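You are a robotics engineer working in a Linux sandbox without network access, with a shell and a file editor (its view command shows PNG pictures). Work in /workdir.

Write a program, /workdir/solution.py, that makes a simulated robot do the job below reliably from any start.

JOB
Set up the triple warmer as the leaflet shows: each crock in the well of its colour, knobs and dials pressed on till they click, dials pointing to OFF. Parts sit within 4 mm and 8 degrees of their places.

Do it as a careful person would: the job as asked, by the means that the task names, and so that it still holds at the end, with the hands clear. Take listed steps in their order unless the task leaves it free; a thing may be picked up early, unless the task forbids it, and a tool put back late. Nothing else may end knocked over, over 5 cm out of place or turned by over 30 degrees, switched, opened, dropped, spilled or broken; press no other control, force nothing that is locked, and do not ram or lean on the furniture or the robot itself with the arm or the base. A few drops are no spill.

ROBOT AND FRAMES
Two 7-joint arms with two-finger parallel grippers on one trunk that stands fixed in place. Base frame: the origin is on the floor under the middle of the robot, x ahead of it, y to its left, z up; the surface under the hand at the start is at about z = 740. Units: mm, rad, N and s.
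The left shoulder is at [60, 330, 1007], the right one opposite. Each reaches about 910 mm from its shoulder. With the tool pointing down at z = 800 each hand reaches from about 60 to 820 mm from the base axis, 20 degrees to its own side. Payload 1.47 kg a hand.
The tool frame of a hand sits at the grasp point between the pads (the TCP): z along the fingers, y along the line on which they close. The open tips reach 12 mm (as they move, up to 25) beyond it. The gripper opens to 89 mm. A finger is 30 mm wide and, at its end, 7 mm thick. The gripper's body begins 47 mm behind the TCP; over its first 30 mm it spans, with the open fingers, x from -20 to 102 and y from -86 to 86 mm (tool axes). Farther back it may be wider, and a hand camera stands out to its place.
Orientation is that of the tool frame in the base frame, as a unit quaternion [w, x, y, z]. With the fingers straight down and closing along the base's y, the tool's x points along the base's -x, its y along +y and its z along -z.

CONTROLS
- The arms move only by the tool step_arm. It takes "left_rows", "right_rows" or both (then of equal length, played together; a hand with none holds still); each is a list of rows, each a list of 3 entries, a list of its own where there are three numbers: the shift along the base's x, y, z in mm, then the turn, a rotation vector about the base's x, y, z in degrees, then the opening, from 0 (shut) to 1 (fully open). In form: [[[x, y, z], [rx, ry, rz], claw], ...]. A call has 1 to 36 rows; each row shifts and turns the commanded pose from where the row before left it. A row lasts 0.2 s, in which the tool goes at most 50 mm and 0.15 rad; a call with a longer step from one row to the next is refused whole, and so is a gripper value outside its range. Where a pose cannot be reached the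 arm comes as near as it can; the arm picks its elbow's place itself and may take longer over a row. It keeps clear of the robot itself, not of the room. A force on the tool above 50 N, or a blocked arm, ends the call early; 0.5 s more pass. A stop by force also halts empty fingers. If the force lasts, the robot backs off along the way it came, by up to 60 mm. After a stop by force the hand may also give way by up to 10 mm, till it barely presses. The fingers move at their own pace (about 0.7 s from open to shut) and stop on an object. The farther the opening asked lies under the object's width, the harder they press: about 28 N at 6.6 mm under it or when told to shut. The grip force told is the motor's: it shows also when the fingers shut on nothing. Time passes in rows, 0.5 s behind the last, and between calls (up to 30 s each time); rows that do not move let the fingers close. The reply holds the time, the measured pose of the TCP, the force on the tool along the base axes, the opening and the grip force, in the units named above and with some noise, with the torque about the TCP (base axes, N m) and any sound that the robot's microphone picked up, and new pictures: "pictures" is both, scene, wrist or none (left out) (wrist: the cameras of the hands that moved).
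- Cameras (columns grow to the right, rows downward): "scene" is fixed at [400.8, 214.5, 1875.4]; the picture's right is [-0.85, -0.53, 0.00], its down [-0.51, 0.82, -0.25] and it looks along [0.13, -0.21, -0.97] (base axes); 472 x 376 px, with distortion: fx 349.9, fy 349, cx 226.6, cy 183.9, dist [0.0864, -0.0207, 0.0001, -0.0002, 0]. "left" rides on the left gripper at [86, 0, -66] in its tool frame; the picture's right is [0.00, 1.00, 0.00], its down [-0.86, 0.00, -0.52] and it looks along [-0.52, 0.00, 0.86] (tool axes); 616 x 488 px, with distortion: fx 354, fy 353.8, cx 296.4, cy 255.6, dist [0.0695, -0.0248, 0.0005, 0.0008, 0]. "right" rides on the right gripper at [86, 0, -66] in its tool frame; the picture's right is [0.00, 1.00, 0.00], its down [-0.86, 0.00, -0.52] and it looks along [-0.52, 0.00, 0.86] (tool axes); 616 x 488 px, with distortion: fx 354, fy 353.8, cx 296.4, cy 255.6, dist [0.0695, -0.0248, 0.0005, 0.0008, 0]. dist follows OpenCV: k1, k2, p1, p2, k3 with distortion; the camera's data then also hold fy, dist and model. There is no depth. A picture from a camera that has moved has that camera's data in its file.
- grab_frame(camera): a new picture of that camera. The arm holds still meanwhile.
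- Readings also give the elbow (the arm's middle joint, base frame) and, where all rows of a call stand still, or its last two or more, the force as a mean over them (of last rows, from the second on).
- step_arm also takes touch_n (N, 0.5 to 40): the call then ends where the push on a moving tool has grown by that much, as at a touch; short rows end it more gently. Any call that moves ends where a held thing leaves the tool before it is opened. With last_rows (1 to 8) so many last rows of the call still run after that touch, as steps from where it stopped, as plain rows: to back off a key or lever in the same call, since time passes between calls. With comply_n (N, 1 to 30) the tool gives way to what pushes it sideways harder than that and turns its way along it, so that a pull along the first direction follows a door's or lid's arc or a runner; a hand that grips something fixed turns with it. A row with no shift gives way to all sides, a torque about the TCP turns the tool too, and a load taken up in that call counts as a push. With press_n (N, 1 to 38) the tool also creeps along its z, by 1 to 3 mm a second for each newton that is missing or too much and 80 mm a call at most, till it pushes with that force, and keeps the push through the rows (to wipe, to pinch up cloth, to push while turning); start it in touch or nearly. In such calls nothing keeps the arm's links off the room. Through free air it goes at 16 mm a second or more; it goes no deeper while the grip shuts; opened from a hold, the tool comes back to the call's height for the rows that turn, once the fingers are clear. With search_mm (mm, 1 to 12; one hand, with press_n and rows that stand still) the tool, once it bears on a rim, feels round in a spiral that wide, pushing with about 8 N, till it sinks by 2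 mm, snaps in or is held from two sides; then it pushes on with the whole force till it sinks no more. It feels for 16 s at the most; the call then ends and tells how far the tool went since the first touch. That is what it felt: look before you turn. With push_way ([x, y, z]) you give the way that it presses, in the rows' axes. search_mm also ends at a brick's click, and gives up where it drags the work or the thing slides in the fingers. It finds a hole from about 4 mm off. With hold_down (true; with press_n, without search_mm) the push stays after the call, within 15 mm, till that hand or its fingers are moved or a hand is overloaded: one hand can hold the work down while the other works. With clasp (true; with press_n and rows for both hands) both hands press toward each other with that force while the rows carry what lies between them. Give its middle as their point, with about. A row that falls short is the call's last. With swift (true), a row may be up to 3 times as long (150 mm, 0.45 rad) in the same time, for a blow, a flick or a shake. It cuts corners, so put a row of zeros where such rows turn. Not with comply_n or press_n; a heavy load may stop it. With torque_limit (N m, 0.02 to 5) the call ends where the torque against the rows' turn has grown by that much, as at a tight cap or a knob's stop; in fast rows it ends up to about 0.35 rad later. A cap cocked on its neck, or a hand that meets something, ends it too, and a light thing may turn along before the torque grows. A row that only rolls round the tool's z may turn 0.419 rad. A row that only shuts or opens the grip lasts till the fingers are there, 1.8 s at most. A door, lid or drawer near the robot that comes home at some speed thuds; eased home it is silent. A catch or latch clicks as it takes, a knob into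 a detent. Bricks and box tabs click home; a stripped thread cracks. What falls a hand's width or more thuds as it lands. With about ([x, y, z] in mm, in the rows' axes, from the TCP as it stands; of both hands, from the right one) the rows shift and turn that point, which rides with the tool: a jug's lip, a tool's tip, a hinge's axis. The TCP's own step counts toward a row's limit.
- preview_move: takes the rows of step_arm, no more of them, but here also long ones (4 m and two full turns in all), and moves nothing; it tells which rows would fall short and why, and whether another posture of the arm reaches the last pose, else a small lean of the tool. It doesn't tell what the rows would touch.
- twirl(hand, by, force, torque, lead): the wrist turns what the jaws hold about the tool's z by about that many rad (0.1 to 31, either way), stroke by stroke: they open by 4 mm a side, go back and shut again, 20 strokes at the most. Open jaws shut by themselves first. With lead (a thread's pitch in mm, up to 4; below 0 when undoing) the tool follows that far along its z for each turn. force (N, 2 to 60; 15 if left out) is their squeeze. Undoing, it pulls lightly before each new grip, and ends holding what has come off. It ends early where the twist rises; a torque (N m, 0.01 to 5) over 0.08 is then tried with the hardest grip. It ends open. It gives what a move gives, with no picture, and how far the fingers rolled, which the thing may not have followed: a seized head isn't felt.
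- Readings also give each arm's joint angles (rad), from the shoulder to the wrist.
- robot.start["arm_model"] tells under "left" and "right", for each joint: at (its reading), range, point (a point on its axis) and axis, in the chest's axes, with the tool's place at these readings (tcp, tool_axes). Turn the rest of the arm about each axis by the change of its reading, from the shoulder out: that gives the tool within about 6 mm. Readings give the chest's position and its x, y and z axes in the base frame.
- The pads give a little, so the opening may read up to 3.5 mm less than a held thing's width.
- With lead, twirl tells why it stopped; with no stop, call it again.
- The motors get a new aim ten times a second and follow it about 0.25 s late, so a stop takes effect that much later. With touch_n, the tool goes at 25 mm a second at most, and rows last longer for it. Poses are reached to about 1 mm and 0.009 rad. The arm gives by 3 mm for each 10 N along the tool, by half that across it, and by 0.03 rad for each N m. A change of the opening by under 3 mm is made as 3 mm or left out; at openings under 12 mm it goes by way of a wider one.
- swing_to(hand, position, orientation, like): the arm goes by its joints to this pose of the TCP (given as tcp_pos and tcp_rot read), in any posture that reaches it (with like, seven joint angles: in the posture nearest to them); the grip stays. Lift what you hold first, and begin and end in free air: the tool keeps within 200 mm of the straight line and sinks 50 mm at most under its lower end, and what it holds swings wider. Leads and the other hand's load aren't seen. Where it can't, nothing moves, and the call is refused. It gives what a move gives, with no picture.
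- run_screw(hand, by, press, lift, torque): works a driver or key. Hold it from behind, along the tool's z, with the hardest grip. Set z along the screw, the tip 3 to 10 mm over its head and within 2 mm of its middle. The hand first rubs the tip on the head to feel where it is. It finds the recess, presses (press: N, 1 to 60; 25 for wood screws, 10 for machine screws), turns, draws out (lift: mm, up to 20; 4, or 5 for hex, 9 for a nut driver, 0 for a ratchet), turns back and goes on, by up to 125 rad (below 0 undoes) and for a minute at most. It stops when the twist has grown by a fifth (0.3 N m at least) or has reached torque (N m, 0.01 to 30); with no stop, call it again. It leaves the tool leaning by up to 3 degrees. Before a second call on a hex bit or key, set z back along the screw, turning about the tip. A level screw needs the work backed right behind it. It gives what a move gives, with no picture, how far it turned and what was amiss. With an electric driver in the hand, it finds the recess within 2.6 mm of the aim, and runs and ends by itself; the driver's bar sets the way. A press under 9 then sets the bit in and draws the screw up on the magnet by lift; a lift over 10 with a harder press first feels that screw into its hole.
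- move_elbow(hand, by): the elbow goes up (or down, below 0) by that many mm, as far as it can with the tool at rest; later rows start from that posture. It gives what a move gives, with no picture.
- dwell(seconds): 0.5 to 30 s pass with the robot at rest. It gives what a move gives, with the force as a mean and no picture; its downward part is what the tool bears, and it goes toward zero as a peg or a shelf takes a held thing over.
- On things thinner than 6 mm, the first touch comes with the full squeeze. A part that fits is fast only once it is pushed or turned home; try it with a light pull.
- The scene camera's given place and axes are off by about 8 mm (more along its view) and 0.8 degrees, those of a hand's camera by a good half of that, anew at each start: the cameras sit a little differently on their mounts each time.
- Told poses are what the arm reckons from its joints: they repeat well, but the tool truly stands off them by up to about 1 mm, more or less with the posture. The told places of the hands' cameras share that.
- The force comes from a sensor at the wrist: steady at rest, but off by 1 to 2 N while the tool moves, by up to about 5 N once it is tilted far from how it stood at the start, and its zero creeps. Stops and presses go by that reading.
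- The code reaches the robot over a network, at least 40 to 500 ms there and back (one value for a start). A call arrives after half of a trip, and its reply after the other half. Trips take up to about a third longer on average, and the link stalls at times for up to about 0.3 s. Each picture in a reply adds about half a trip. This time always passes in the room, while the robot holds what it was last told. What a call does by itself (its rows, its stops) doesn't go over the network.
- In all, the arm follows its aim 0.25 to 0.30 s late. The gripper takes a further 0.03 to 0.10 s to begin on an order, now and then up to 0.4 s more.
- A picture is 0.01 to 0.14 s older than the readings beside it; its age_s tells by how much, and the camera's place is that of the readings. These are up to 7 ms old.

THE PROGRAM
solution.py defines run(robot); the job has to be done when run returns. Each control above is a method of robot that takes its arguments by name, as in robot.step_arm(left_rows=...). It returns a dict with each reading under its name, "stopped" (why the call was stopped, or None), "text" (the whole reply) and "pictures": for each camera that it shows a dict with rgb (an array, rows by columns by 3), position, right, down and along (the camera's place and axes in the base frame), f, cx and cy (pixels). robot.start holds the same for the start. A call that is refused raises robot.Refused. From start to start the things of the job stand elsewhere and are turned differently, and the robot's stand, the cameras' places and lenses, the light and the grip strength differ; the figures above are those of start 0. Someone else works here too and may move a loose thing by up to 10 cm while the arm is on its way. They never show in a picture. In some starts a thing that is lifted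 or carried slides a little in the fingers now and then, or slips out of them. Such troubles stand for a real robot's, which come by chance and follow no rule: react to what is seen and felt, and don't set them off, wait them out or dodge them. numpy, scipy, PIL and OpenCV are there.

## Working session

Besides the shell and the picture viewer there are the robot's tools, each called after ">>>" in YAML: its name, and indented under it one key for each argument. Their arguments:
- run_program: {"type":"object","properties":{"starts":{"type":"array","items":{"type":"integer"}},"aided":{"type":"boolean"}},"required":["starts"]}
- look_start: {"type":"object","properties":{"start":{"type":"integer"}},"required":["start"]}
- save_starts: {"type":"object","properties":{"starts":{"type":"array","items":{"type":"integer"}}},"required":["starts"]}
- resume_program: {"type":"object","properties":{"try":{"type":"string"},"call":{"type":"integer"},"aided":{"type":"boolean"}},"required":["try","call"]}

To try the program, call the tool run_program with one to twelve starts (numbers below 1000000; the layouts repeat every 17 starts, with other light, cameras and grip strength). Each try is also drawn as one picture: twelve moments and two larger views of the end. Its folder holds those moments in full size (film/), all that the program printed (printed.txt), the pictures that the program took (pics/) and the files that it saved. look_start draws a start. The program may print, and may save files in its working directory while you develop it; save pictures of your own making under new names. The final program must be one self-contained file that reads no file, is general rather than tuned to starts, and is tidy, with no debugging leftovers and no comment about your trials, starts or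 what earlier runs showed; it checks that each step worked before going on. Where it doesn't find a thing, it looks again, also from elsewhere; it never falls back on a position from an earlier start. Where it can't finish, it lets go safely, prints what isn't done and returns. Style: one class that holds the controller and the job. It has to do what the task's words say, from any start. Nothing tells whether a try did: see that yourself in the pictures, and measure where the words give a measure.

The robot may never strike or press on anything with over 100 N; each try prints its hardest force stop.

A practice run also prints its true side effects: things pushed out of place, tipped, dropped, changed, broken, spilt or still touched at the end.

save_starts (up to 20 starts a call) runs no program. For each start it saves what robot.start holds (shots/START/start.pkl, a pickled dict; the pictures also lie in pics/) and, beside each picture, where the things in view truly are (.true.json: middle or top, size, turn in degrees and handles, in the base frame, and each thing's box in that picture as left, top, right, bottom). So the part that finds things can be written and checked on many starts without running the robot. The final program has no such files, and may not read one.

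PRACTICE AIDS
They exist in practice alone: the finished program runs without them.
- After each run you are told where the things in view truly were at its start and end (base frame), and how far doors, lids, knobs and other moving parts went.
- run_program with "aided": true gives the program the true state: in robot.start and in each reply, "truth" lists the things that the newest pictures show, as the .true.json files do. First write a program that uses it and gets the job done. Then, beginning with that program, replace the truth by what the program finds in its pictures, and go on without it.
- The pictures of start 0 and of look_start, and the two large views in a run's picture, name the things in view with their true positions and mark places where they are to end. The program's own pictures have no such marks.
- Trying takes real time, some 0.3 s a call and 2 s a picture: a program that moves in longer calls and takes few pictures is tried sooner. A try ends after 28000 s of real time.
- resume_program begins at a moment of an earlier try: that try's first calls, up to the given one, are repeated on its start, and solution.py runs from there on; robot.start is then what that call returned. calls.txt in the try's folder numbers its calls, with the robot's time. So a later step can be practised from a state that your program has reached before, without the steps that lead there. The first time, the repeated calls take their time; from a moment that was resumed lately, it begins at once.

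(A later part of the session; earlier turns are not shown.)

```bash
        ways = [[], [first], [last], [first, last], [first, parked(hand)], [first, parked(hand), last]]
        ranked = []
        for way in ways:
            joints, strain = posture(hand, np.array(way + [goal]))
            if np.isfinite(strain[:-1]).all():
                stops = np.vstack([self.joints(hand), joints])
                gaps = self.room(hand, np.vstack([np.linspace(a, b, 25) for a, b in zip(stops, stops[1:])]))
                ranked.append((len(way) - min(gaps.min(), 25) / 3 - gaps.mean() / 5, len(ranked), way))
        for _, _, way in sorted(ranked)[:3]:
            try:
                for pose in way + [goal]:
                    self.swing(hand, pose)
                return
            except self.robot.Refused:
                continue
        raise Setback(f"the {hand} arm found no way")

    def room(self, hand, joints):
        """How far the arm, its gripper and its load stay from everything, at each set of joint angles."""
        balls = padded_gripper(self.opening(hand))
        if self.load:
            hull = carry(self.load.pose, SHAPES[self.load.part.kind].hull)
            balls = np.vstack([balls, np.c_[hull, np.zeros(len(hull))]])
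        solids = self.floors + self.obstacles(hand, self.load and self.load.part)
        return np.minimum(clearance(carry(arm_frames(hand, joints)[2], balls[:, :3]), balls[:, 3], solids, 40.0),
                          clearance(*arm_balls(hand, joints), solids, 40.0))

    def look(self, hand):
        picture = self.command("grab_frame", camera=hand)["pictures"][hand]
        self.lens[hand] = make_view(picture, hand, self.tool(hand), self.opening(hand), self.mount[hand])
        return self.lens[hand]

    # ----- What is where ---------------------------------------------------------------------

    def screens(self, without=None):
        """The warmer and the parts as obstacles, each where it was last seen."""
        things = [(part.pose, SHAPES[part.kind].solid) for part in self.parts
                  if part is not without and part.lost_at is None]
        return things + ([] if self.deck is None else [(self.deck, WARMER_SOLID)])

    def obstacles(self, hand, without=None):
        other = -SIDE[hand]
        idle_arm = (shift(y=330 * other), box((0, 440), (-70, 70), (1055, 1500)))
        pedestals = [(shift(*SHOULDER[side]), PEDESTAL_SOLID) for side in HANDS]
        return self.screens(without) + self.fixtures + self.holders + pedestals + [idle_arm]

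    def floor_levels(self, place, radius):
        """Heights of the surfaces that lie within a radius of a place."""
        points = np.vstack([circle(radius)[0], [0, 0, 0]]) + [place[0], place[1], TABLE_Z + 5]
        heights = np.full(len(points), TABLE_Z)
        for pose, solid in self.floors[1:] + [(self.deck, WARMER_SOLID)]:
            heights[solid(carry(inverse(pose), points)) < 0] = pose[2, 3]
        return np.unique(heights)

    def open_views(self, hand, tools):
        """Those tool poses that the arm can take with room to spare, and the strain of each."""
        joints, strain = posture(hand, tools)
        good = np.isfinite(strain)
        good[good] = self.room(hand, joints[good]) > 12
        return tools[good], strain[good] + 0.15 * np.abs(joints[good, 6])

    def eyes_at(self, hand, tools):
        return tools @ inverse(self.lens[hand].tool) @ self.lens[hand].eye

    def coverage(self, hand, eyes, points):
        """How well a camera at each of these poses would show each point, from 0 to 1."""
        view = Record(**{**vars(self.lens[hand]), "eye": np.eye(4)})
        free = cv2.erode(view.free, np.ones((21, 21), np.uint8))
        return sample(free, project(view, carry(inverse(eyes), points)))

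    def tour(self, hand, tools):
        """Takes a picture from each of these poses, always going on to the nearest."""
        tools, views = list(tools), []
        self.set_opening(hand, 0)
        while tools:
            distances = np.abs(posture(hand, np.array(tools))[0] - self.joints(hand)).max(1)
            self.travel(hand, tools.pop(distances.argmin()))
            views.append(self.look(hand))
        return views

    def find_warmer(self):
        for x, y in ((520, 120), (520, -120), (430, 0), (600, 0), (520, 280), (520, -280)):
            hand = "left" if y > 0 else "right"
            deck = locate_deck(*self.tour(hand, [shift(x, y, 1090) @ turn("y", -38) @ POINT_DOWN]))
            if deck is not None:
                return deck
        raise Setback("the warmer wasn't found")

    def move_deck(self, deck):
        for seat in self.seats:
            if seat.part:
                seat.part.pose = deck @ inverse(self.deck) @ seat.part.pose
        self.deck = deck

    def calibrate_camera(self, hand):
        """Finds the camera's error on its mount from views of the deck that differ as much as they can."""
        target = spot(self.deck, y=60 * SIDE[hand])
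        tools, costs = self.open_views(hand, viewpoints(target, 240, range(-165, 166, 15), range(-15, 61, 15), (31, 16)))
        costs = 0.4 * costs + np.maximum(angle_between(spot(tools, *CAMERA_AT) - target, UP) - 40, 0) / 20
        chosen = [costs.argmin()]
        while len(chosen) < 6:
            novelty = np.linalg.norm(tools[:, None, :3, :3] - tools[chosen, :3, :3], axis=(2, 3)).min(1)
            chosen.append(np.argmax(novelty - costs))
        views = self.tour(hand, tools[chosen])
        deck, mount = calibrate(self.deck, views)
        for view in views:
            mount_camera(view, mount)
        if support(deck_outline, deck, views) < 0.6:
            raise Setback(f"the {hand} camera's pictures don't match the warmer")
        self.deck, self.mount[hand] = deck, mount

    def scan(self, hand, middle, half, most):
        """Takes pictures from above until they cover a part of the table."""
        points = plan_grid((middle[0], middle[1], TABLE_Z + 35), half, 25).reshape(-1, 3)
        targets = plan_grid((middle[0], middle[1], TABLE_Z + 15), half, 70) + np.random.uniform(0, 50, 3) * [1, 1, 0]
        tools, costs = self.open_views(hand, viewpoints(targets, 380, range(-90, 91, 30), (20, 35, 50), (31,)))
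        if not len(tools):
            return []
        self.set_opening(hand, 0)
        eyes = self.eyes_at(hand, tools)
        steepness = np.clip((48 - angle_between(spot(eyes)[:, None] - points, UP)) / 20, 0, 1)
        quality, seen, chosen = self.coverage(hand, eyes, points) * steepness, np.zeros(len(points)), []
        while len(chosen) < most and (len(chosen) < 2 or np.mean(0.2 ** seen) > 0.05):
            chosen.append(np.argmax(quality @ 0.2 ** seen / (1 + 0.3 * costs)))
            seen, costs[chosen[-1]] = seen + quality[chosen[-1]], np.inf
        return self.tour(hand, tools[chosen])

    def scan_side(self, hand):
        return self.scan(hand, spot(self.deck) + [-45, 285 * SIDE[hand], 0], (265, 290), 7)

    def survey(self):
        self.deck = self.find_warmer()
        self.fixtures = [(shift(y=self.deck[1, 3] + 570), WALL_SOLID),
                         (self.deck @ shift(160, 0, -DECK_HEIGHT), box((0, 300), (-300, 300), (0, 300)))]
        views = []
        for hand in sorted(HANDS, key=lambda hand: hand not in self.away):
            self.calibrate_camera(hand)
            views += self.scan_side(hand)
        self.map_table(views)
        self.parts = []
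        for attempt in range(3):
            self.find_parts(views)
            if not self.missing():
                return
            views = [view for hand in HANDS for view in self.scan_side(hand)]
        raise Setback("not found: " + ", ".join(self.missing()))

    def map_table(self, views):
        """Places the mats, the slotted board, the leaflet and the wall."""
        top, low = (plan_of(views, self.deck, TABLE_Z + height) for height in (BOARD_HEIGHT, 0))
        x, y, _ = np.moveaxis(carry(inverse(self.deck), top.grid), -1, 0)
        mats = [locate_flat(top, views, MAT, (side * y > 280) & (np.abs(x) < 200)) for side in (1, -1)]
        board = locate_flat(top, views, BOARD, (x < -130) & (x > -280) & (np.abs(y) < 150))
        self.floors = [TABLE] + [(pose, MAT_SOLID) for pose in mats if pose is not None]
        if board is not None:
            self.floors.append((board, BOARD_SOLID))
            self.holders = [(board @ shift(y=offset), HOLDER_SOLID) for offset in HOLDERS]
        leaflet = locate_leaflet(low, (x > 130) & (np.abs(y) < 150))
        leaflet = self.fixtures[-1] if leaflet is None else (leaflet @ turn("y", LEAFLET_LEAN), LEAFLET_SOLID)
        wall = shift(y=locate_side(low, self.deck, 1))
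        self.fixtures = [(wall, WALL_SOLID), (wall, SILL_SOLID), leaflet]

    def missing(self):
        found = [part.kind for part in self.parts if part.lost_at is None]
        return [kind for kind in SEATING if found.count(kind) < sum(seat.kind == kind for seat in self.seats)]

    def find_parts(self, views):
        """Looks in these pictures for the parts that are missing, the large ones first."""
        for cue, kinds in (("crock", ["crock"]), ("lid", ["lid"]), ("holder", ["rest"]),
                           ("small", ["dial", "knob", "cup", "rest"])):
            if not set(kinds) & set(self.missing()):
                continue
            places = [spot(pose) for pose, _ in self.holders] if cue == "holder" else likely_places(cue, views, self.deck)
            for place in itertools.islice(filter(self.is_open, places), 30):
                matches = [self.match(kind, views, place) for kind in kinds if kind in self.missing()]
                match = max(filter(None, matches), key=lambda match: match.support, default=None)
                if match:
                    self.register(match)
        crocks = [part for part in self.parts if part.kind == "crock"]
        if len(crocks) == len(STATIONS):
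            for crock, colour in zip(sorted(crocks, key=lambda crock: -redness(crock.shade)), STATIONS):
                crock.colour = colour

    def is_open(self, place):
        """Whether a place lies on the table, off the leaflet and off the parts that are known."""
        x, y, _ = spot(inverse(self.deck), *place)
        point = np.array([[place[0], place[1], TABLE_Z + 15]])
        others = [part for part in self.parts if part.lost_at is None]
        return (-310 < x < 300 and abs(y) < 600 and clearance(point, np.zeros(1), self.fixtures) > 0 and all(
            np.linalg.norm((middle_of(part.kind, part.pose) - place)[:2]) > SHAPES[part.kind].radius for part in others))

    def match(self, kind, views, place, without=None):
        """The best match of a kind of part near a place, if it is convincing."""
        views = [view for view in views if sample(view.free, project(view, place[None]))[0] > 0.5]
        views = sorted(views, key=lambda view: np.linalg.norm(spot(view.eye) - place))[:4]
        if not views:
            return None
        screens = self.screens(without)
        reach = 27 if kind == "cup" else 12
        match = hunt(kind, views, place, reach, self.floor_levels(place, reach + SHAPES[kind].radius), screens)
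        match.shade = shade(kind, match.pose, views)
        hull = carry(match.pose, SHAPES[kind].hull)
        apart = clearance(hull, np.zeros(len(hull)), screens + self.floors) > -6
        return match if match.support > 0.36 and apart and colour_suits(kind, match.shade) else None

    def register(self, match):
        part = next((part for part in self.parts if part.kind == match.kind and part.lost_at is not None), None)
        if part is None:
            part = Record(kind=match.kind, colour=None, shade=match.shade, places=[])
            self.parts.append(part)
        part.pose, part.lost_at = match.pose, None

    def find_again(self, part):
        """Looks for a part around where it was lost, and then on the whole table."""
        place = part.lost_at
        hand = nearest_hand(place)
        self.find_parts(self.scan(hand, place, (130, 130), 4))
        for _ in range(2):
            if part.lost_at is not None:
                self.find_parts([view for hand in HANDS for view in self.scan_side(hand)])
        if part.lost_at is not None:
            raise Setback(f"the {part.kind} wasn't found again")

    def close_views(self, part, count, hand=None):
        """Takes pictures of a part from near by, from directions that differ."""
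        shape, target = SHAPES[part.kind], middle_of(part.kind, part.pose)
        hand = hand or nearest_hand(target)
        self.set_opening(hand, 0)
        tools = np.vstack([viewpoints(target, distance + shape.radius, range(-165, 166, 15), range(-30, 61, 15), (25, 10))
                           for distance in (175, 240)])
        tools, costs = self.open_views(hand, tools)
        if not len(tools):
            raise Setback(f"the {part.kind} can't be seen from near by")
        eyes, hull = self.eyes_at(hand, tools), carry(part.pose, shape.hull[::1 + len(shape.hull) // 12])
        sights, screens = spot(eyes) - target, self.screens(part) + self.fixtures
        costs += 3 * (1 - self.coverage(hand, eyes, hull).mean(1)) + np.linalg.norm(sights, axis=1) / 100
        costs += np.maximum(np.abs(angle_between(sights, UP) - 36) - 6, 0) / 15
        near = np.argsort(costs)[:120]
        costs = costs[near] + [3 * (1 - in_sight(hull, spot(eye), screens).mean()) for eye in eyes[near]]
        chosen = [near[costs.argmin()]]
        while len(chosen) < count:
            apart = angle_between(sights[near, None], sights[chosen]).min(1)
            chosen.append(near[np.argmin(costs + np.maximum(65 - apart, 0) / 20)])
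        return self.tour(hand, tools[chosen])

    def measure(self, part):
        """Brings a loose part's pose up to date from close views."""
        if part.lost_at is not None:
            self.find_again(part)
        views = self.close_views(part, 2 if tilt_of(part.pose) < 20 else 3)
        place, screens = middle_of(part.kind, part.pose), self.screens(part)
        match = self.match(part.kind, views, place, part)
        if not match:
            part.lost_at = place
            raise Setback(f"the {part.kind} isn't where it was")
        part.pose = fit_part(part.kind, match.pose, views, screens, (3, 3, 3, 5, 5, 5), rounds=((3, 2, 2),))
        if tilt_of(part.pose) < LEVEL[part.kind]:
            part.pose = fit_part(part.kind, levelled(part.kind, part.pose), views, screens, (2, 2, 2, 0.01, 0.01, 2),
                                 rounds=((3, 2),))
        if part.kind == "dial" and tilt_of(part.pose) < 60:
            marked = with_pointer(part.pose, views, screens)
            part.pose = part.pose @ shift(z=SHAPES["dial"].height) @ turn("x", 180) if marked is None else marked

    def track_deck(self, view):
        """Brings the warmer's pose up to date; tells whether the picture shows it about where it was."""
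        screens = self.screens()[:-1]
        deck = fit(deck_outline, self.deck, [view], (4, 4, 1, 0.01, 0.01, 1), screens, ((12, 9, 6), (4, 3, 2, 2)))
        found = support(deck_outline, deck, [view], screens) > 0.45
        if found:
            self.move_deck(deck)
        return found

    # ----- Planning --------------------------------------------------------------------------

    def seat_pose(self, seat):
        return (seat.carrier.part.pose if seat.carrier else self.deck) @ seat.offset

    def plan_move(self, part, goals, goal_costs, entry=0, keep_spin=False):
        """The easiest way to take a part and bring it into one of the goal poses, or None.

        The part's spin about its own axis is free, unless it has to be kept.
        """
        spins = SPINS[::12] if part.kind == "rest" else SPINS
        if tilt_of(part.pose) > 16 and tilt_of(part.pose) < 164 and part.kind != "rest":
            spins = turn("z", heading(part.pose[2, :3])) @ SPINS[::12]
        lift, best = 45 + max(entry, 15), Record(cost=12.0)
        for spare in (14, 6):
            for hand in sorted(HANDS, key=lambda hand: hand != nearest_hand(spot(part.pose))):
                obstacles = self.obstacles(hand, part)
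                for grip in sorted(grips_of(part.kind), key=lambda grip: abs(grip.lean)):
                    balls = padded_gripper(grip.width, grip.width + spare)
                    picks = part.pose @ spins @ grip.tools[:, None]
                    taking = grip.costs[:, None] + efforts(hand, picks, lift, balls, self.floors, obstacles, best.cost)
                    rows = np.flatnonzero(taking.min(1) < best.cost)
                    if not len(rows):
                        continue
                    puts = (goals @ spins if keep_spin else goals) @ grip.tools[rows, None]
                    putting = goal_costs + efforts(hand, puts, lift, balls, self.floors, obstacles,
                                                   best.cost - taking.min() - np.min(goal_costs))
                    for row, put, cost in zip(rows, puts, putting):
                        j = np.argmin(cost + taking[row] * keep_spin if keep_spin else cost)
                        i = j if keep_spin else taking[row].argmin()
                        if taking[row, i] + cost[j] < best.cost:
                            best = Record(cost=taking[row, i] + cost[j], hand=hand, grip=grip, spare=spare, lift=lift,
                                          pick=picks[row, i], put=put[j], spin=spins[i])
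            if hasattr(best, "hand"):
                return best
        return None

    def plan_seating(self, part, seat):
        if tilt_of(part.pose) > (16 if part.kind in ("crock", "lid") else 6) and part.kind != "rest":
            return None
        spins = {"rest": SPINS[::12], "dial": SPINS[:1]}.get(part.kind, SPINS)
        return self.plan_move(part, self.seat_pose(seat) @ spins, 0, seat.entry, keep_spin=part.kind == "dial")

    def free_places(self, part):
        """Level places on the table with room around them, as poses, and their costs."""
        radius = SHAPES[part.kind].radius
        points = plan_grid(spot(self.deck, -20), (175, 540), 20).reshape(-1, 3)
        column = points[:, None] * [1, 1, 0] + [(0, 0, TABLE_Z + z) for z in (14, 30, 60)]
        gaps = clearance(column, np.zeros(3), self.screens(part) + self.fixtures + self.holders, 110.0) - radius
        reach = np.min([np.linalg.norm((points - SHOULDER[hand])[:, :2], axis=1) for hand in HANDS], 0)
        costs = np.where(gaps > 15, (np.maximum(80 - gaps, 0) / 35) ** 2 + ((reach - 450) / 160) ** 2, np.inf)
        places, place_costs = list(part.places), []
        for index in np.argsort(costs):
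            if len(place_costs) == 8 or costs[index] > 8:
                break
            if all(np.linalg.norm((points[index] - other)[:2]) > 55 for other in places):
                levels = self.floor_levels(points[index], radius + 18)
                if len(levels) == 1:
                    places.append(np.r_[points[index, :2], levels[0]])
                    place_costs.append(costs[index])
        return np.reshape(places[len(part.places):], (-1, 3)), np.array(place_costs)

    def plan_relay(self, part):
        """A move that sets a part down at a better place: upright if it can be, else on its side."""
        places, costs = self.free_places(part)
        yaws = np.arange(0, 360, 30.0)
        for tilts in RELAY_TILTS[part.kind] if len(places) else ():
            tilt, yaw = np.array(list(itertools.product(tilts, yaws))).T
            goals = shift(*places.T)[:, None] @ shift(z=np.where(np.abs(tilt) > 45, 2, 0)) @ stance(part.kind, tilt, yaw)
            extra = np.abs(np.abs(tilt) - tilts[0]) / 15
            if tilts[0]:
                inward = unit([(SHOULDER[nearest_hand(place)] - place) * [1, 1, 0] for place in places])
                extra = extra + 0.7 * (1 - np.sum(goals[..., :3, 2] * inward[:, None], -1))
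            move = self.plan_move(part, goals.reshape(-1, 4, 4), (costs[:, None] + extra).ravel())
            if move:
                return move
        return None

    # ----- Handling --------------------------------------------------------------------------

    def pick_up(self, part, move):
        hand, kind = move.hand, part.kind
        grasp = inverse(part.pose) @ move.pick
        self.travel(hand, lifted(move.pick, move.lift))
        self.set_opening(hand, move.grip.width + move.spare)
        self.confirm(part, self.look(hand))
        self.glide(hand, lifted(part.pose @ grasp, move.lift - 10))
        self.glide(hand, part.pose @ grasp, 25, touch_n=5)
        if np.linalg.norm(spot(self.tool(hand)) - spot(part.pose @ grasp)) > 3:
            self.back_off(hand)
            raise Setback(f"the fingers met something on the way to the {kind}")
        self.set_opening(hand, 0)
        if abs(self.opening(hand) - move.grip.width + 1) > 4:
            self.set_opening(hand, move.grip.width + move.spare)
            self.back_off(hand)
            raise Setback(f"the fingers didn't close on the {kind} as they should")
        self.load = Record(part=part, width=self.opening(hand), spare=move.spare, site=move.spin @ move.grip.site,
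                           pose=inverse(self.tool(hand)) @ part.pose)
        self.load.pose[1, 3] -= spot(self.load.pose @ self.load.site)[1]
        if self.glide(hand, shift(z=move.lift) @ self.tool(hand), 60):
            raise Setback(f"the {kind} didn't come free")

    def confirm(self, part, view):
        """Checks in a last picture that a part hasn't moved, and takes over its exact place."""
        screens = self.screens(part)
        pose = fit_part(part.kind, part.pose, [view], screens, (3, 3, 0.3, 0.3, 0.3, 1.5), rounds=((8, 5, 3), (2, 2)))
        outline = SHAPES[part.kind].outline
        if len(seen_outline(outline, part.pose, view, screens)[0]) < 15:
            return
        if np.linalg.norm(spot(pose) - spot(part.pose)) > 4 or support(outline, pose, [view], screens) < 0.25:
            raise Setback(f"the {part.kind} has moved")
        part.pose = pose

    def back_off(self, hand, height=55):
        self.glide(hand, lifted(self.tool(hand), height), 60)

    def let_go(self, hand):
        load, self.load = self.load, None
        load.part.pose = self.tool(hand) @ load.pose
        self.set_opening(hand, load.width + load.spare)
        self.back_off(hand)

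    def see_load(self, view):
        """Brings the held part's pose in the hand up to date."""
        load, kind = self.load, self.load.part.kind
        screens = self.screens(load.part)
        pivot = view.tool @ shift(*spot(load.pose @ load.site))
        slack = (2, 1, 2, 3, 4, 3) if kind == "crock" else (2, 0.4, 2, 0.6, 4, 0.6)
        options = []
        for x, z, lean in ((0, 0, 0), (4, 0, 0), (-4, 0, 0), (0, 4, 0), (0, 8, 0), (0, 0, 10), (0, 0, -10)):
            start = pivot @ shift(x, 0, z) @ turn("y", lean) @ inverse(pivot) @ view.tool @ load.pose
            pose = fit_part(kind, start, [view], screens, slack, pivot)
            values = edge_support(view, *placed(pose, seen_outline(SHAPES[kind].outline, pose, view, screens)))[0]
            options.append((np.sum(values) / (len(values) + 10) - 0.06 * bool(x or z or lean), len(options), pose))
        score, _, pose = max(options)
        if score > 0.25:
            marked = with_pointer(pose, [view], screens) if kind == "dial" else None
            load.pose = inverse(view.tool) @ (pose if marked is None else marked)
        load.part.pose = view.tool @ load.pose

    def see_seat(self, hand, seat):
        """Takes a picture and brings the load, the warmer and what carries the seat up to date."""
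        view = self.look(hand)
        if self.load:
            self.see_load(view)
        if not self.track_deck(view):
            raise Setback("the warmer isn't where it was")
        if seat.carrier:
            base = seat.carrier.part
            base.pose = fit_part(base.kind, base.pose, [view], self.screens(base), (2, 2, 0.5, 0.2, 0.2, 0.01),
                                 rounds=((5, 3), (2, 2)))
        return view

    def seated_tool(self, hand, seat):
        """The tool pose that puts the held part into its seat with the least turning."""
        pose = self.seat_pose(seat)
        spin = heading((inverse(pose) @ self.tool(hand) @ self.load.pose)[:3, 0])
        spin = {"dial": 0, "rest": 180 * round(spin / 180)}.get(seat.kind, spin)
        return pose @ turn("z", spin) @ inverse(self.load.pose)

    def insert(self, hand, seat, move):
        self.travel(hand, shift(z=move.lift) @ move.put)
        for attempt in range(3):
            for height in (seat.entry + 9, seat.entry + 4):
                self.see_seat(hand, seat)
                self.glide(hand, shift(z=height) @ self.seated_tool(hand, seat), 25, touch_n=5)
            goal = self.seated_tool(hand, seat)
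            self.glide(hand, shift(z=-5) @ goal, 12, touch_n=5)
            if self.tool(hand)[2, 3] - goal[2, 3] < 4:
                self.let_go(hand)
                return
            self.glide(hand, shift(z=seat.entry + 25) @ goal, 60)
        raise Setback(f"the {seat.name} doesn't go in")

    def set_down(self, hand, move):
        part = self.load.part
        goal = move.put @ inverse(move.pick) @ part.pose
        self.travel(hand, shift(z=move.lift) @ move.put)
        self.see_load(self.look(hand))
        put = goal @ inverse(self.load.pose)
        self.glide(hand, shift(z=12) @ put, 25, touch_n=4)
        self.glide(hand, shift(z=-3 if tilt_of(goal) < 45 else 0) @ put, 10, touch_n=3)
        part.places.append(spot(goal))
        self.let_go(hand)

    def check_seated(self, hand, seat, part):
        """Checks in a picture that a part sits in its seat, and a dial that it points to OFF."""
        view = self.see_seat(hand, seat)
        screens, wanted = self.screens(part), self.seat_pose(seat)
        part.pose = fit_part(part.kind, part.pose, [view], screens, (2, 2, 2, 2, 2, 2))
        miss = inverse(wanted) @ part.pose
        good = np.linalg.norm(spot(miss)) < 4 and tilt_of(miss) < 6
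        if good and part.kind == "dial":
            marked = with_pointer(part.pose, [view], screens)
            good = marked is not None and angle_between(marked[:3, 0], wanted[:3, 0]) < 5
        if not good or support(SHAPES[part.kind].outline, part.pose, [view], screens) < 0.25:
            raise Setback(f"the {seat.name} doesn't sit right")
        part.pose = wanted @ shift(*spot(miss)[:2]) @ turn("z", heading(miss[:3, 0]))

    def press_home(self, seat, hand):
        """Presses on a part's top with the edge of the closed fingertips until it snaps."""
        part = seat.part
        leans = np.array([8, -8, 16, -16, 24, 32, 40])
        tips = shift(z=SHAPES[part.kind].height) @ turn("y", -leans) @ POINT_DOWN
        touches = (SPINS[:, None] @ tips @ shift(14 * np.sign(leans), 0, -tip_reach(0))).reshape(-1, 4, 4)
        costs = {side: efforts(side, part.pose @ touches, 50, padded_gripper(0), self.floors, self.obstacles(side, part))
                 + 0.3 * (side != hand) for side in HANDS}
        hand = min(HANDS, key=lambda side: costs[side].min())
        touch = touches[costs[hand].argmin()]
        self.travel(hand, shift(z=50) @ part.pose @ touch)
        self.set_opening(hand, 0)
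        self.see_seat(hand, seat)
        self.glide(hand, shift(z=8) @ part.pose @ touch, 25, touch_n=5)
        self.glide(hand, shift(z=-4) @ part.pose @ touch, 10, touch_n=3)
        for force in (12, 20, 28, 38):
            reply = self.step(hand, rows=5, press_n=force, push_way=[0, 0, -1], comply_n=2)
            if "snap" in reply["text"]:
                break
        self.back_off(hand)

    # ----- The job ---------------------------------------------------------------------------

    def choose_part(self, seat):
        seated = [other.part for other in self.seats]
        loose = [part for part in self.parts if part.kind == seat.kind and part.colour in (None, seat.colour)
                 and not any(part is other for other in seated)]
        return min(loose, key=lambda part: np.linalg.norm(spot(part.pose) - spot(self.seat_pose(seat))))

    def install(self, seat):
        part = self.choose_part(seat)
        for attempt in range(8):
            try:
                self.measure(part)
                move = self.plan_seating(part, seat)
                if move:
                    self.pick_up(part, move)
                    self.insert(move.hand, seat, move)
                    self.check_seated(move.hand, seat, part)
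                    seat.part = part
                    if seat.kind in PRESSED_ON:
                        self.press_home(seat, move.hand)
                    return
                move = self.plan_relay(part)
                if not move:
                    raise Setback(f"there is no way to take the {part.kind}")
                self.pick_up(part, move)
                self.set_down(move.hand, move)
            except Setback as setback:
                print(f"{seat.name}: {setback}")
                if self.load:
                    raise
        raise Setback(f"gave up on the {seat.name}")

    def run(self):
        try:
            self.survey()
            for seat in self.seats:
                self.install(seat)
        except Setback as setback:
            print("Stopped:", setback)
        for hand in list(self.away):
            self.park(hand)
        undone = [seat.name for seat in self.seats if not seat.part]
        print("Not done: " + ", ".join(undone) if undone else "The warmer is set up.")


def run(robot):
    WarmerSetup(robot).run()
E
python - <<'E'
s=open('/workdir/src/f_plan.py').read()
s=s.replace('''def viewpoints(hand, targets,''','''def viewpoints(targets,''').replace('''an angle aim off the tool's axis, and their strain."""''','''at an angle aim off the tool's axis."""''')
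s=s.replace('''PRESSED_ON = ("dial", "knob")
''','''PRESSED_ON = ("dial", "knob")
LEVEL = {"rest": 1.5, "dial": 6, "crock": 2, "lid": 2, "knob": 7, "cup": 4}
RELAY_TILTS = {"rest": [], "crock": [(0,)], "lid": [(0,)], "dial": [(0, 12, -12), (90, -90)],
               "knob": [(0, 12, -12), (85, -85, 112, -112)], "cup": [(0, 8, -8), (90, -90)]}
''')
s=s.replace('''def parked(''','''def nearest_hand(place):
    return min(HANDS, key=lambda hand: np.linalg.norm(SHOULDER[hand] - place))


def parked(''')
open('/workdir/src/f_plan.py','w').write(s)
s=open('/workdir/src/d_parts.py').read()
s=s.replace('''def fit_part(''','''def levelled(kind, pose):
    return shift(*middle_of(kind, pose)) @ turn("z", heading(pose[:3, 0])) @ shift(z=-SHAPES[kind].height / 2)


def fit_part(''')
open('/workdir/src/d_parts.py','w').write(s)
s=open('/workdir/src/e_scene.py').read()
s=s.replace('''def colour_suits(kind, pose, views):
    colour = shade(kind, pose, views)
''','''def colour_suits(kind, colour):
''')
open('/workdir/src/e_scene.py','w').write(s)
E
cat > dev/tail.py <<'E'


# ---- development logging
import pickle, time, os, traceback
np.set_printoptions(suppress=True, linewidth=200, precision=1)
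_L = open('log.txt', 'w'); _N = [0]
def _p(*a): print(*a, file=_L, flush=True)
def _f(x):
    if isinstance(x, np.ndarray) and x.shape == (4, 4): return '<%s t%.1f h%.0f>' % (' '.join('%.1f' % v for v in x[:3, 3]), min(tilt_of(x), 999), heading(x[:3, 0]))
    if isinstance(x, Record):
        if hasattr(x, 'entry'): return x.name
        if hasattr(x, 'pick'): return 'move(%s c%.1f lean%d w%.0f sp%d pick%s put%s)' % (x.hand, x.cost, x.grip.lean, x.grip.width, x.spare, _f(x.pick), _f(x.put))
        if hasattr(x, 'kind'): return x.kind + _f(x.pose) + (' s%.2f' % x.support if hasattr(x, 'support') else '')
        if hasattr(x, 'eye'): return 'view%d' % x.n
    if isinstance(x, (list, tuple)): return '[' + ' '.join(map(_f, x)) + ']'
    return str(x)[:80]
def _wrap(name, after=None):
    old = getattr(WarmerSetup, name)
    def new(self, *a, **k):
        t = time.process_time()
        try: r = old(self, *a, **k)
        except Setback as e: _p('!!', name, e); raise
        _p('%.0f #%d' % (self.readings['time_s'], _N[0]), name, ' '.join(map(_f, a)), '->', _f(r) if r is not None else '', after(self) if after else '', 'cpu%.1f' % (time.process_time() - t))
        return r
    setattr(WarmerSetup, name, new)
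for _n in 'register measure plan_seating plan_relay pick_up confirm check_seated press_home find_warmer set_down'.split(): _wrap(_n)
_wrap('see_load', lambda s: 'held ' + str(untwist(POINT_DOWN @ s.load.pose).round(1)))
_wrap('track_deck', lambda s: _f(s.deck) + ' %.2f' % heading(s.deck[:3, 0]))
_wrap('calibrate_camera', lambda s: _f(s.deck) + str({h: untwist(m).round(1) for h, m in s.mount.items() if m is not None}))
_cmd = WarmerSetup.command
def _command(self, control, **k):
    try: r = _cmd(self, control, **k)
    except self.robot.Refused as e: _p('   REFUSED', control, str(e)[:200]); raise
    _N[0] += 1
    h = k.get('hand') or ('left' if 'left_rows' in k else 'right')
    heard = [l for l in r['text'].split('\n') if 'heard' in l]
    if control != 'grab_frame' and (r['stopped'] or heard or 'press_n' in k or 'touch_n' in k):
        _p('   #%d' % _N[0], control, {a: b for a, b in k.items() if a.endswith('_n') or a.endswith('_mm')}, _f(self.tool(h)), 'F', self.force(h), 'op', self.opening(h), (r['stopped'] or '')[:60], heard or '')
    return r
WarmerSetup.command = _command
_look = WarmerSetup.look; _V = [0]; os.makedirs('v', exist_ok=True)
def _lk(self, hand):
    v = _look(self, hand); v.n = _V[0]; _V[0] += 1; p = dict(self.readings['pictures'][hand])
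    p['rgb'] = cv2.imencode('.jpg', p['rgb'], [1, 97, cv2.IMWRITE_JPEG_SAMPLING_FACTOR, cv2.IMWRITE_JPEG_SAMPLING_FACTOR_444])[1]
    pickle.dump(dict(pic=p, hand=hand, tool=v.tool, opening=v.opening, mount=self.mount[hand], deck=self.deck, call=_N[0], truth=self.readings.get('truth'),
                     parts=[(q.kind, q.pose, q.lost_at) for q in self.parts], floors=[f[0] for f in self.floors], fixtures=[f[0] for f in self.fixtures],
                     load=self.load and (self.load.part.kind, self.load.pose, self.load.site)), open('v/%03d.pkl' % v.n, 'wb'))
    return v
WarmerSetup.look = _lk
def run(robot):
    try: WarmerSetup(robot).run()
    except Exception: traceback.print_exc(file=_L); _L.flush(); raise
    finally: _p('cpu', time.process_time())
E
cat > build.sh <<'E'
cd /workdir; cat src/*.py > solution.py; [ "$1" = final ] || cat dev/tail.py >> solution.py; (cd /tmp && python -c "
import sys; sys.dont_write_bytecode=True; sys.path.insert(0,'/workdir'); import solution")
E
sh build.sh
```

```text
(no output)
```

>>> run_program:
  starts: [1]

```text
start 1: the program ran to its end; ended at 224 s after 147 calls; force stops 0; side effects: none; picture: runs/011_start1/film.png
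truly, at the start (base frame, mm): triple warmer middle [505.0, -8.0, 780.0], turned -90.0 degrees; small red crock middle [454.0, 270.0, 787.0], turned -91.0 degrees; small lid middle [395.0, -455.0, 763.0], turned -44.0 degrees; lid rest middle [335.0, 117.0, 792.0], turned -90.0 degrees; small cream crock middle [601.0, 409.0, 787.0], turned -170.0 degrees; small lid middle [491.0, -277.0, 764.0], turned -85.0 degrees; lid rest middle [335.0, 32.0, 792.0], turned -90.0 degrees; small green crock middle [317.0, 351.0, 787.0], turned 26.0 degrees; small lid middle [606.0, -387.0, 764.0], turned -113.0 degrees; lid rest middle [335.0, -53.0, 792.0], turned -90.0 degrees; spoon cup middle [368.0, -132.0, 781.0], turned 38.0 degrees; lid knob middle [378.0, -298.0, 763.0], turned 71.0 degrees; grey dial middle [310.0, 240.0, 759.0], turned -62.0 degrees; lid knob middle [555.0, -482.0, 753.0], turned 146.0 degrees; grey dial middle [381.0, 472.0, 749.0], turned 144.0 degrees; lid knob middle [380.0, -246.0, 763.0], turned -40.0 degrees
truly, at the end (base frame, mm): triple warmer middle [505.0, -8.0, 780.0], turned -90.0 degrees; small red crock middle [454.0, 270.0, 787.0], turned -91.0 degrees; small lid middle [395.0, -455.0, 763.0], turned -44.0 degrees; lid rest middle [335.0, 117.0, 792.0], turned -90.0 degrees; small cream crock middle [601.0, 409.0, 787.0], turned -170.0 degrees; small lid middle [491.0, -277.0, 764.0], turned -85.0 degrees; lid rest middle [335.0, 32.0, 792.0], turned -90.0 degrees; small green crock middle [317.0, 351.0, 787.0], turned 26.0 degrees; small lid middle [606.0, -387.0, 764.0], turned -113.0 degrees; lid rest middle [335.0, -53.0, 792.0], turned -90.0 degrees; spoon cup middle [368.0, -132.0, 781.0], turned 38.0 degrees; lid knob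 middle [378.0, -298.0, 763.0], turned 71.0 degrees; grey dial middle [310.0, 240.0, 759.0], turned -62.0 degrees; lid knob middle [555.0, -482.0, 753.0], turned 146.0 degrees; grey dial middle [381.0, 472.0, 749.0], turned 144.0 degrees; lid knob middle [380.0, -246.0, 763.0], turned -40.0 degrees
Stopped: not found: rest
Not done: green rest, cream rest, red rest, green dial, cream dial, red dial, green crock, cream crock, red crock, red lid, cream lid, green lid, red knob, cream knob, green knob, cup
```

```bash
cd /workdir && ls && wc -l src/*.py dev/tail.py && cat runs/011_start1/log.txt | head -80
```

```text
build.sh
dev
pics
runs
shots
solution.py
src
start0
  230 src/a_geometry.py
  216 src/b_vision.py
   58 src/c_models.py
  181 src/d_parts.py
  117 src/e_scene.py
  105 src/f_plan.py
  630 src/g_job.py
   53 dev/tail.py
 1590 total
17 #10 find_warmer  -> <501.0 -13.8 808.0 t0.0 h-1>  cpu0.5
37 #26 calibrate_camera right ->  <505.4 -7.9 807.3 t0.0 h0>{'right': array([-5.5, -4.6, -3.2, -0.1,  0. ,  0.2])} cpu0.7
74 #53 calibrate_camera left ->  <505.5 -7.2 808.4 t0.0 h-0>{'left': array([-0.4,  3. ,  0.6,  0.2,  0.2, -0.6]), 'right': array([-5.5, -4.6, -3.2, -0.1,  0. ,  0.2])} cpu0.6
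88 #67 register crock<454.4 271.1 750.2 t0.1 h0> s0.85 ->   cpu0.0
88 #67 register crock<316.9 351.4 750.6 t0.0 h0> s0.73 ->   cpu0.0
88 #67 register crock<601.1 409.8 750.2 t0.2 h0> s0.62 ->   cpu0.0
88 #67 register lid<606.1 -387.0 749.6 t0.5 h-0> s0.71 ->   cpu0.0
88 #67 register lid<396.2 -452.0 749.0 t11.4 h-0> s0.80 ->   cpu0.0
88 #67 register lid<490.8 -277.2 749.7 t0.9 h-0> s0.71 ->   cpu0.0
88 #67 register rest<334.0 118.2 749.4 t1.0 h179> s0.61 ->   cpu0.0
88 #67 register rest<333.8 31.9 749.6 t1.3 h-0> s0.57 ->   cpu0.0
88 #67 register dial<309.4 239.8 749.9 t3.1 h43> s0.81 ->   cpu0.0
88 #67 register dial<381.0 473.7 739.7 t3.5 h-46> s0.86 ->   cpu0.0
88 #67 register knob<554.8 -482.3 738.7 t1.2 h-0> s0.80 ->   cpu0.0
88 #67 register dial<540.4 293.4 749.5 t1.7 h-1> s0.74 ->   cpu0.0
88 #67 register cup<368.1 -131.9 749.4 t0.1 h-7> s0.74 ->   cpu0.0
88 #67 register knob<378.8 -297.8 748.8 t1.0 h0> s0.70 ->   cpu0.0
88 #67 register knob<380.0 -245.7 748.7 t1.0 h-0> s0.71 ->   cpu0.0
cpu 40.280008557
```

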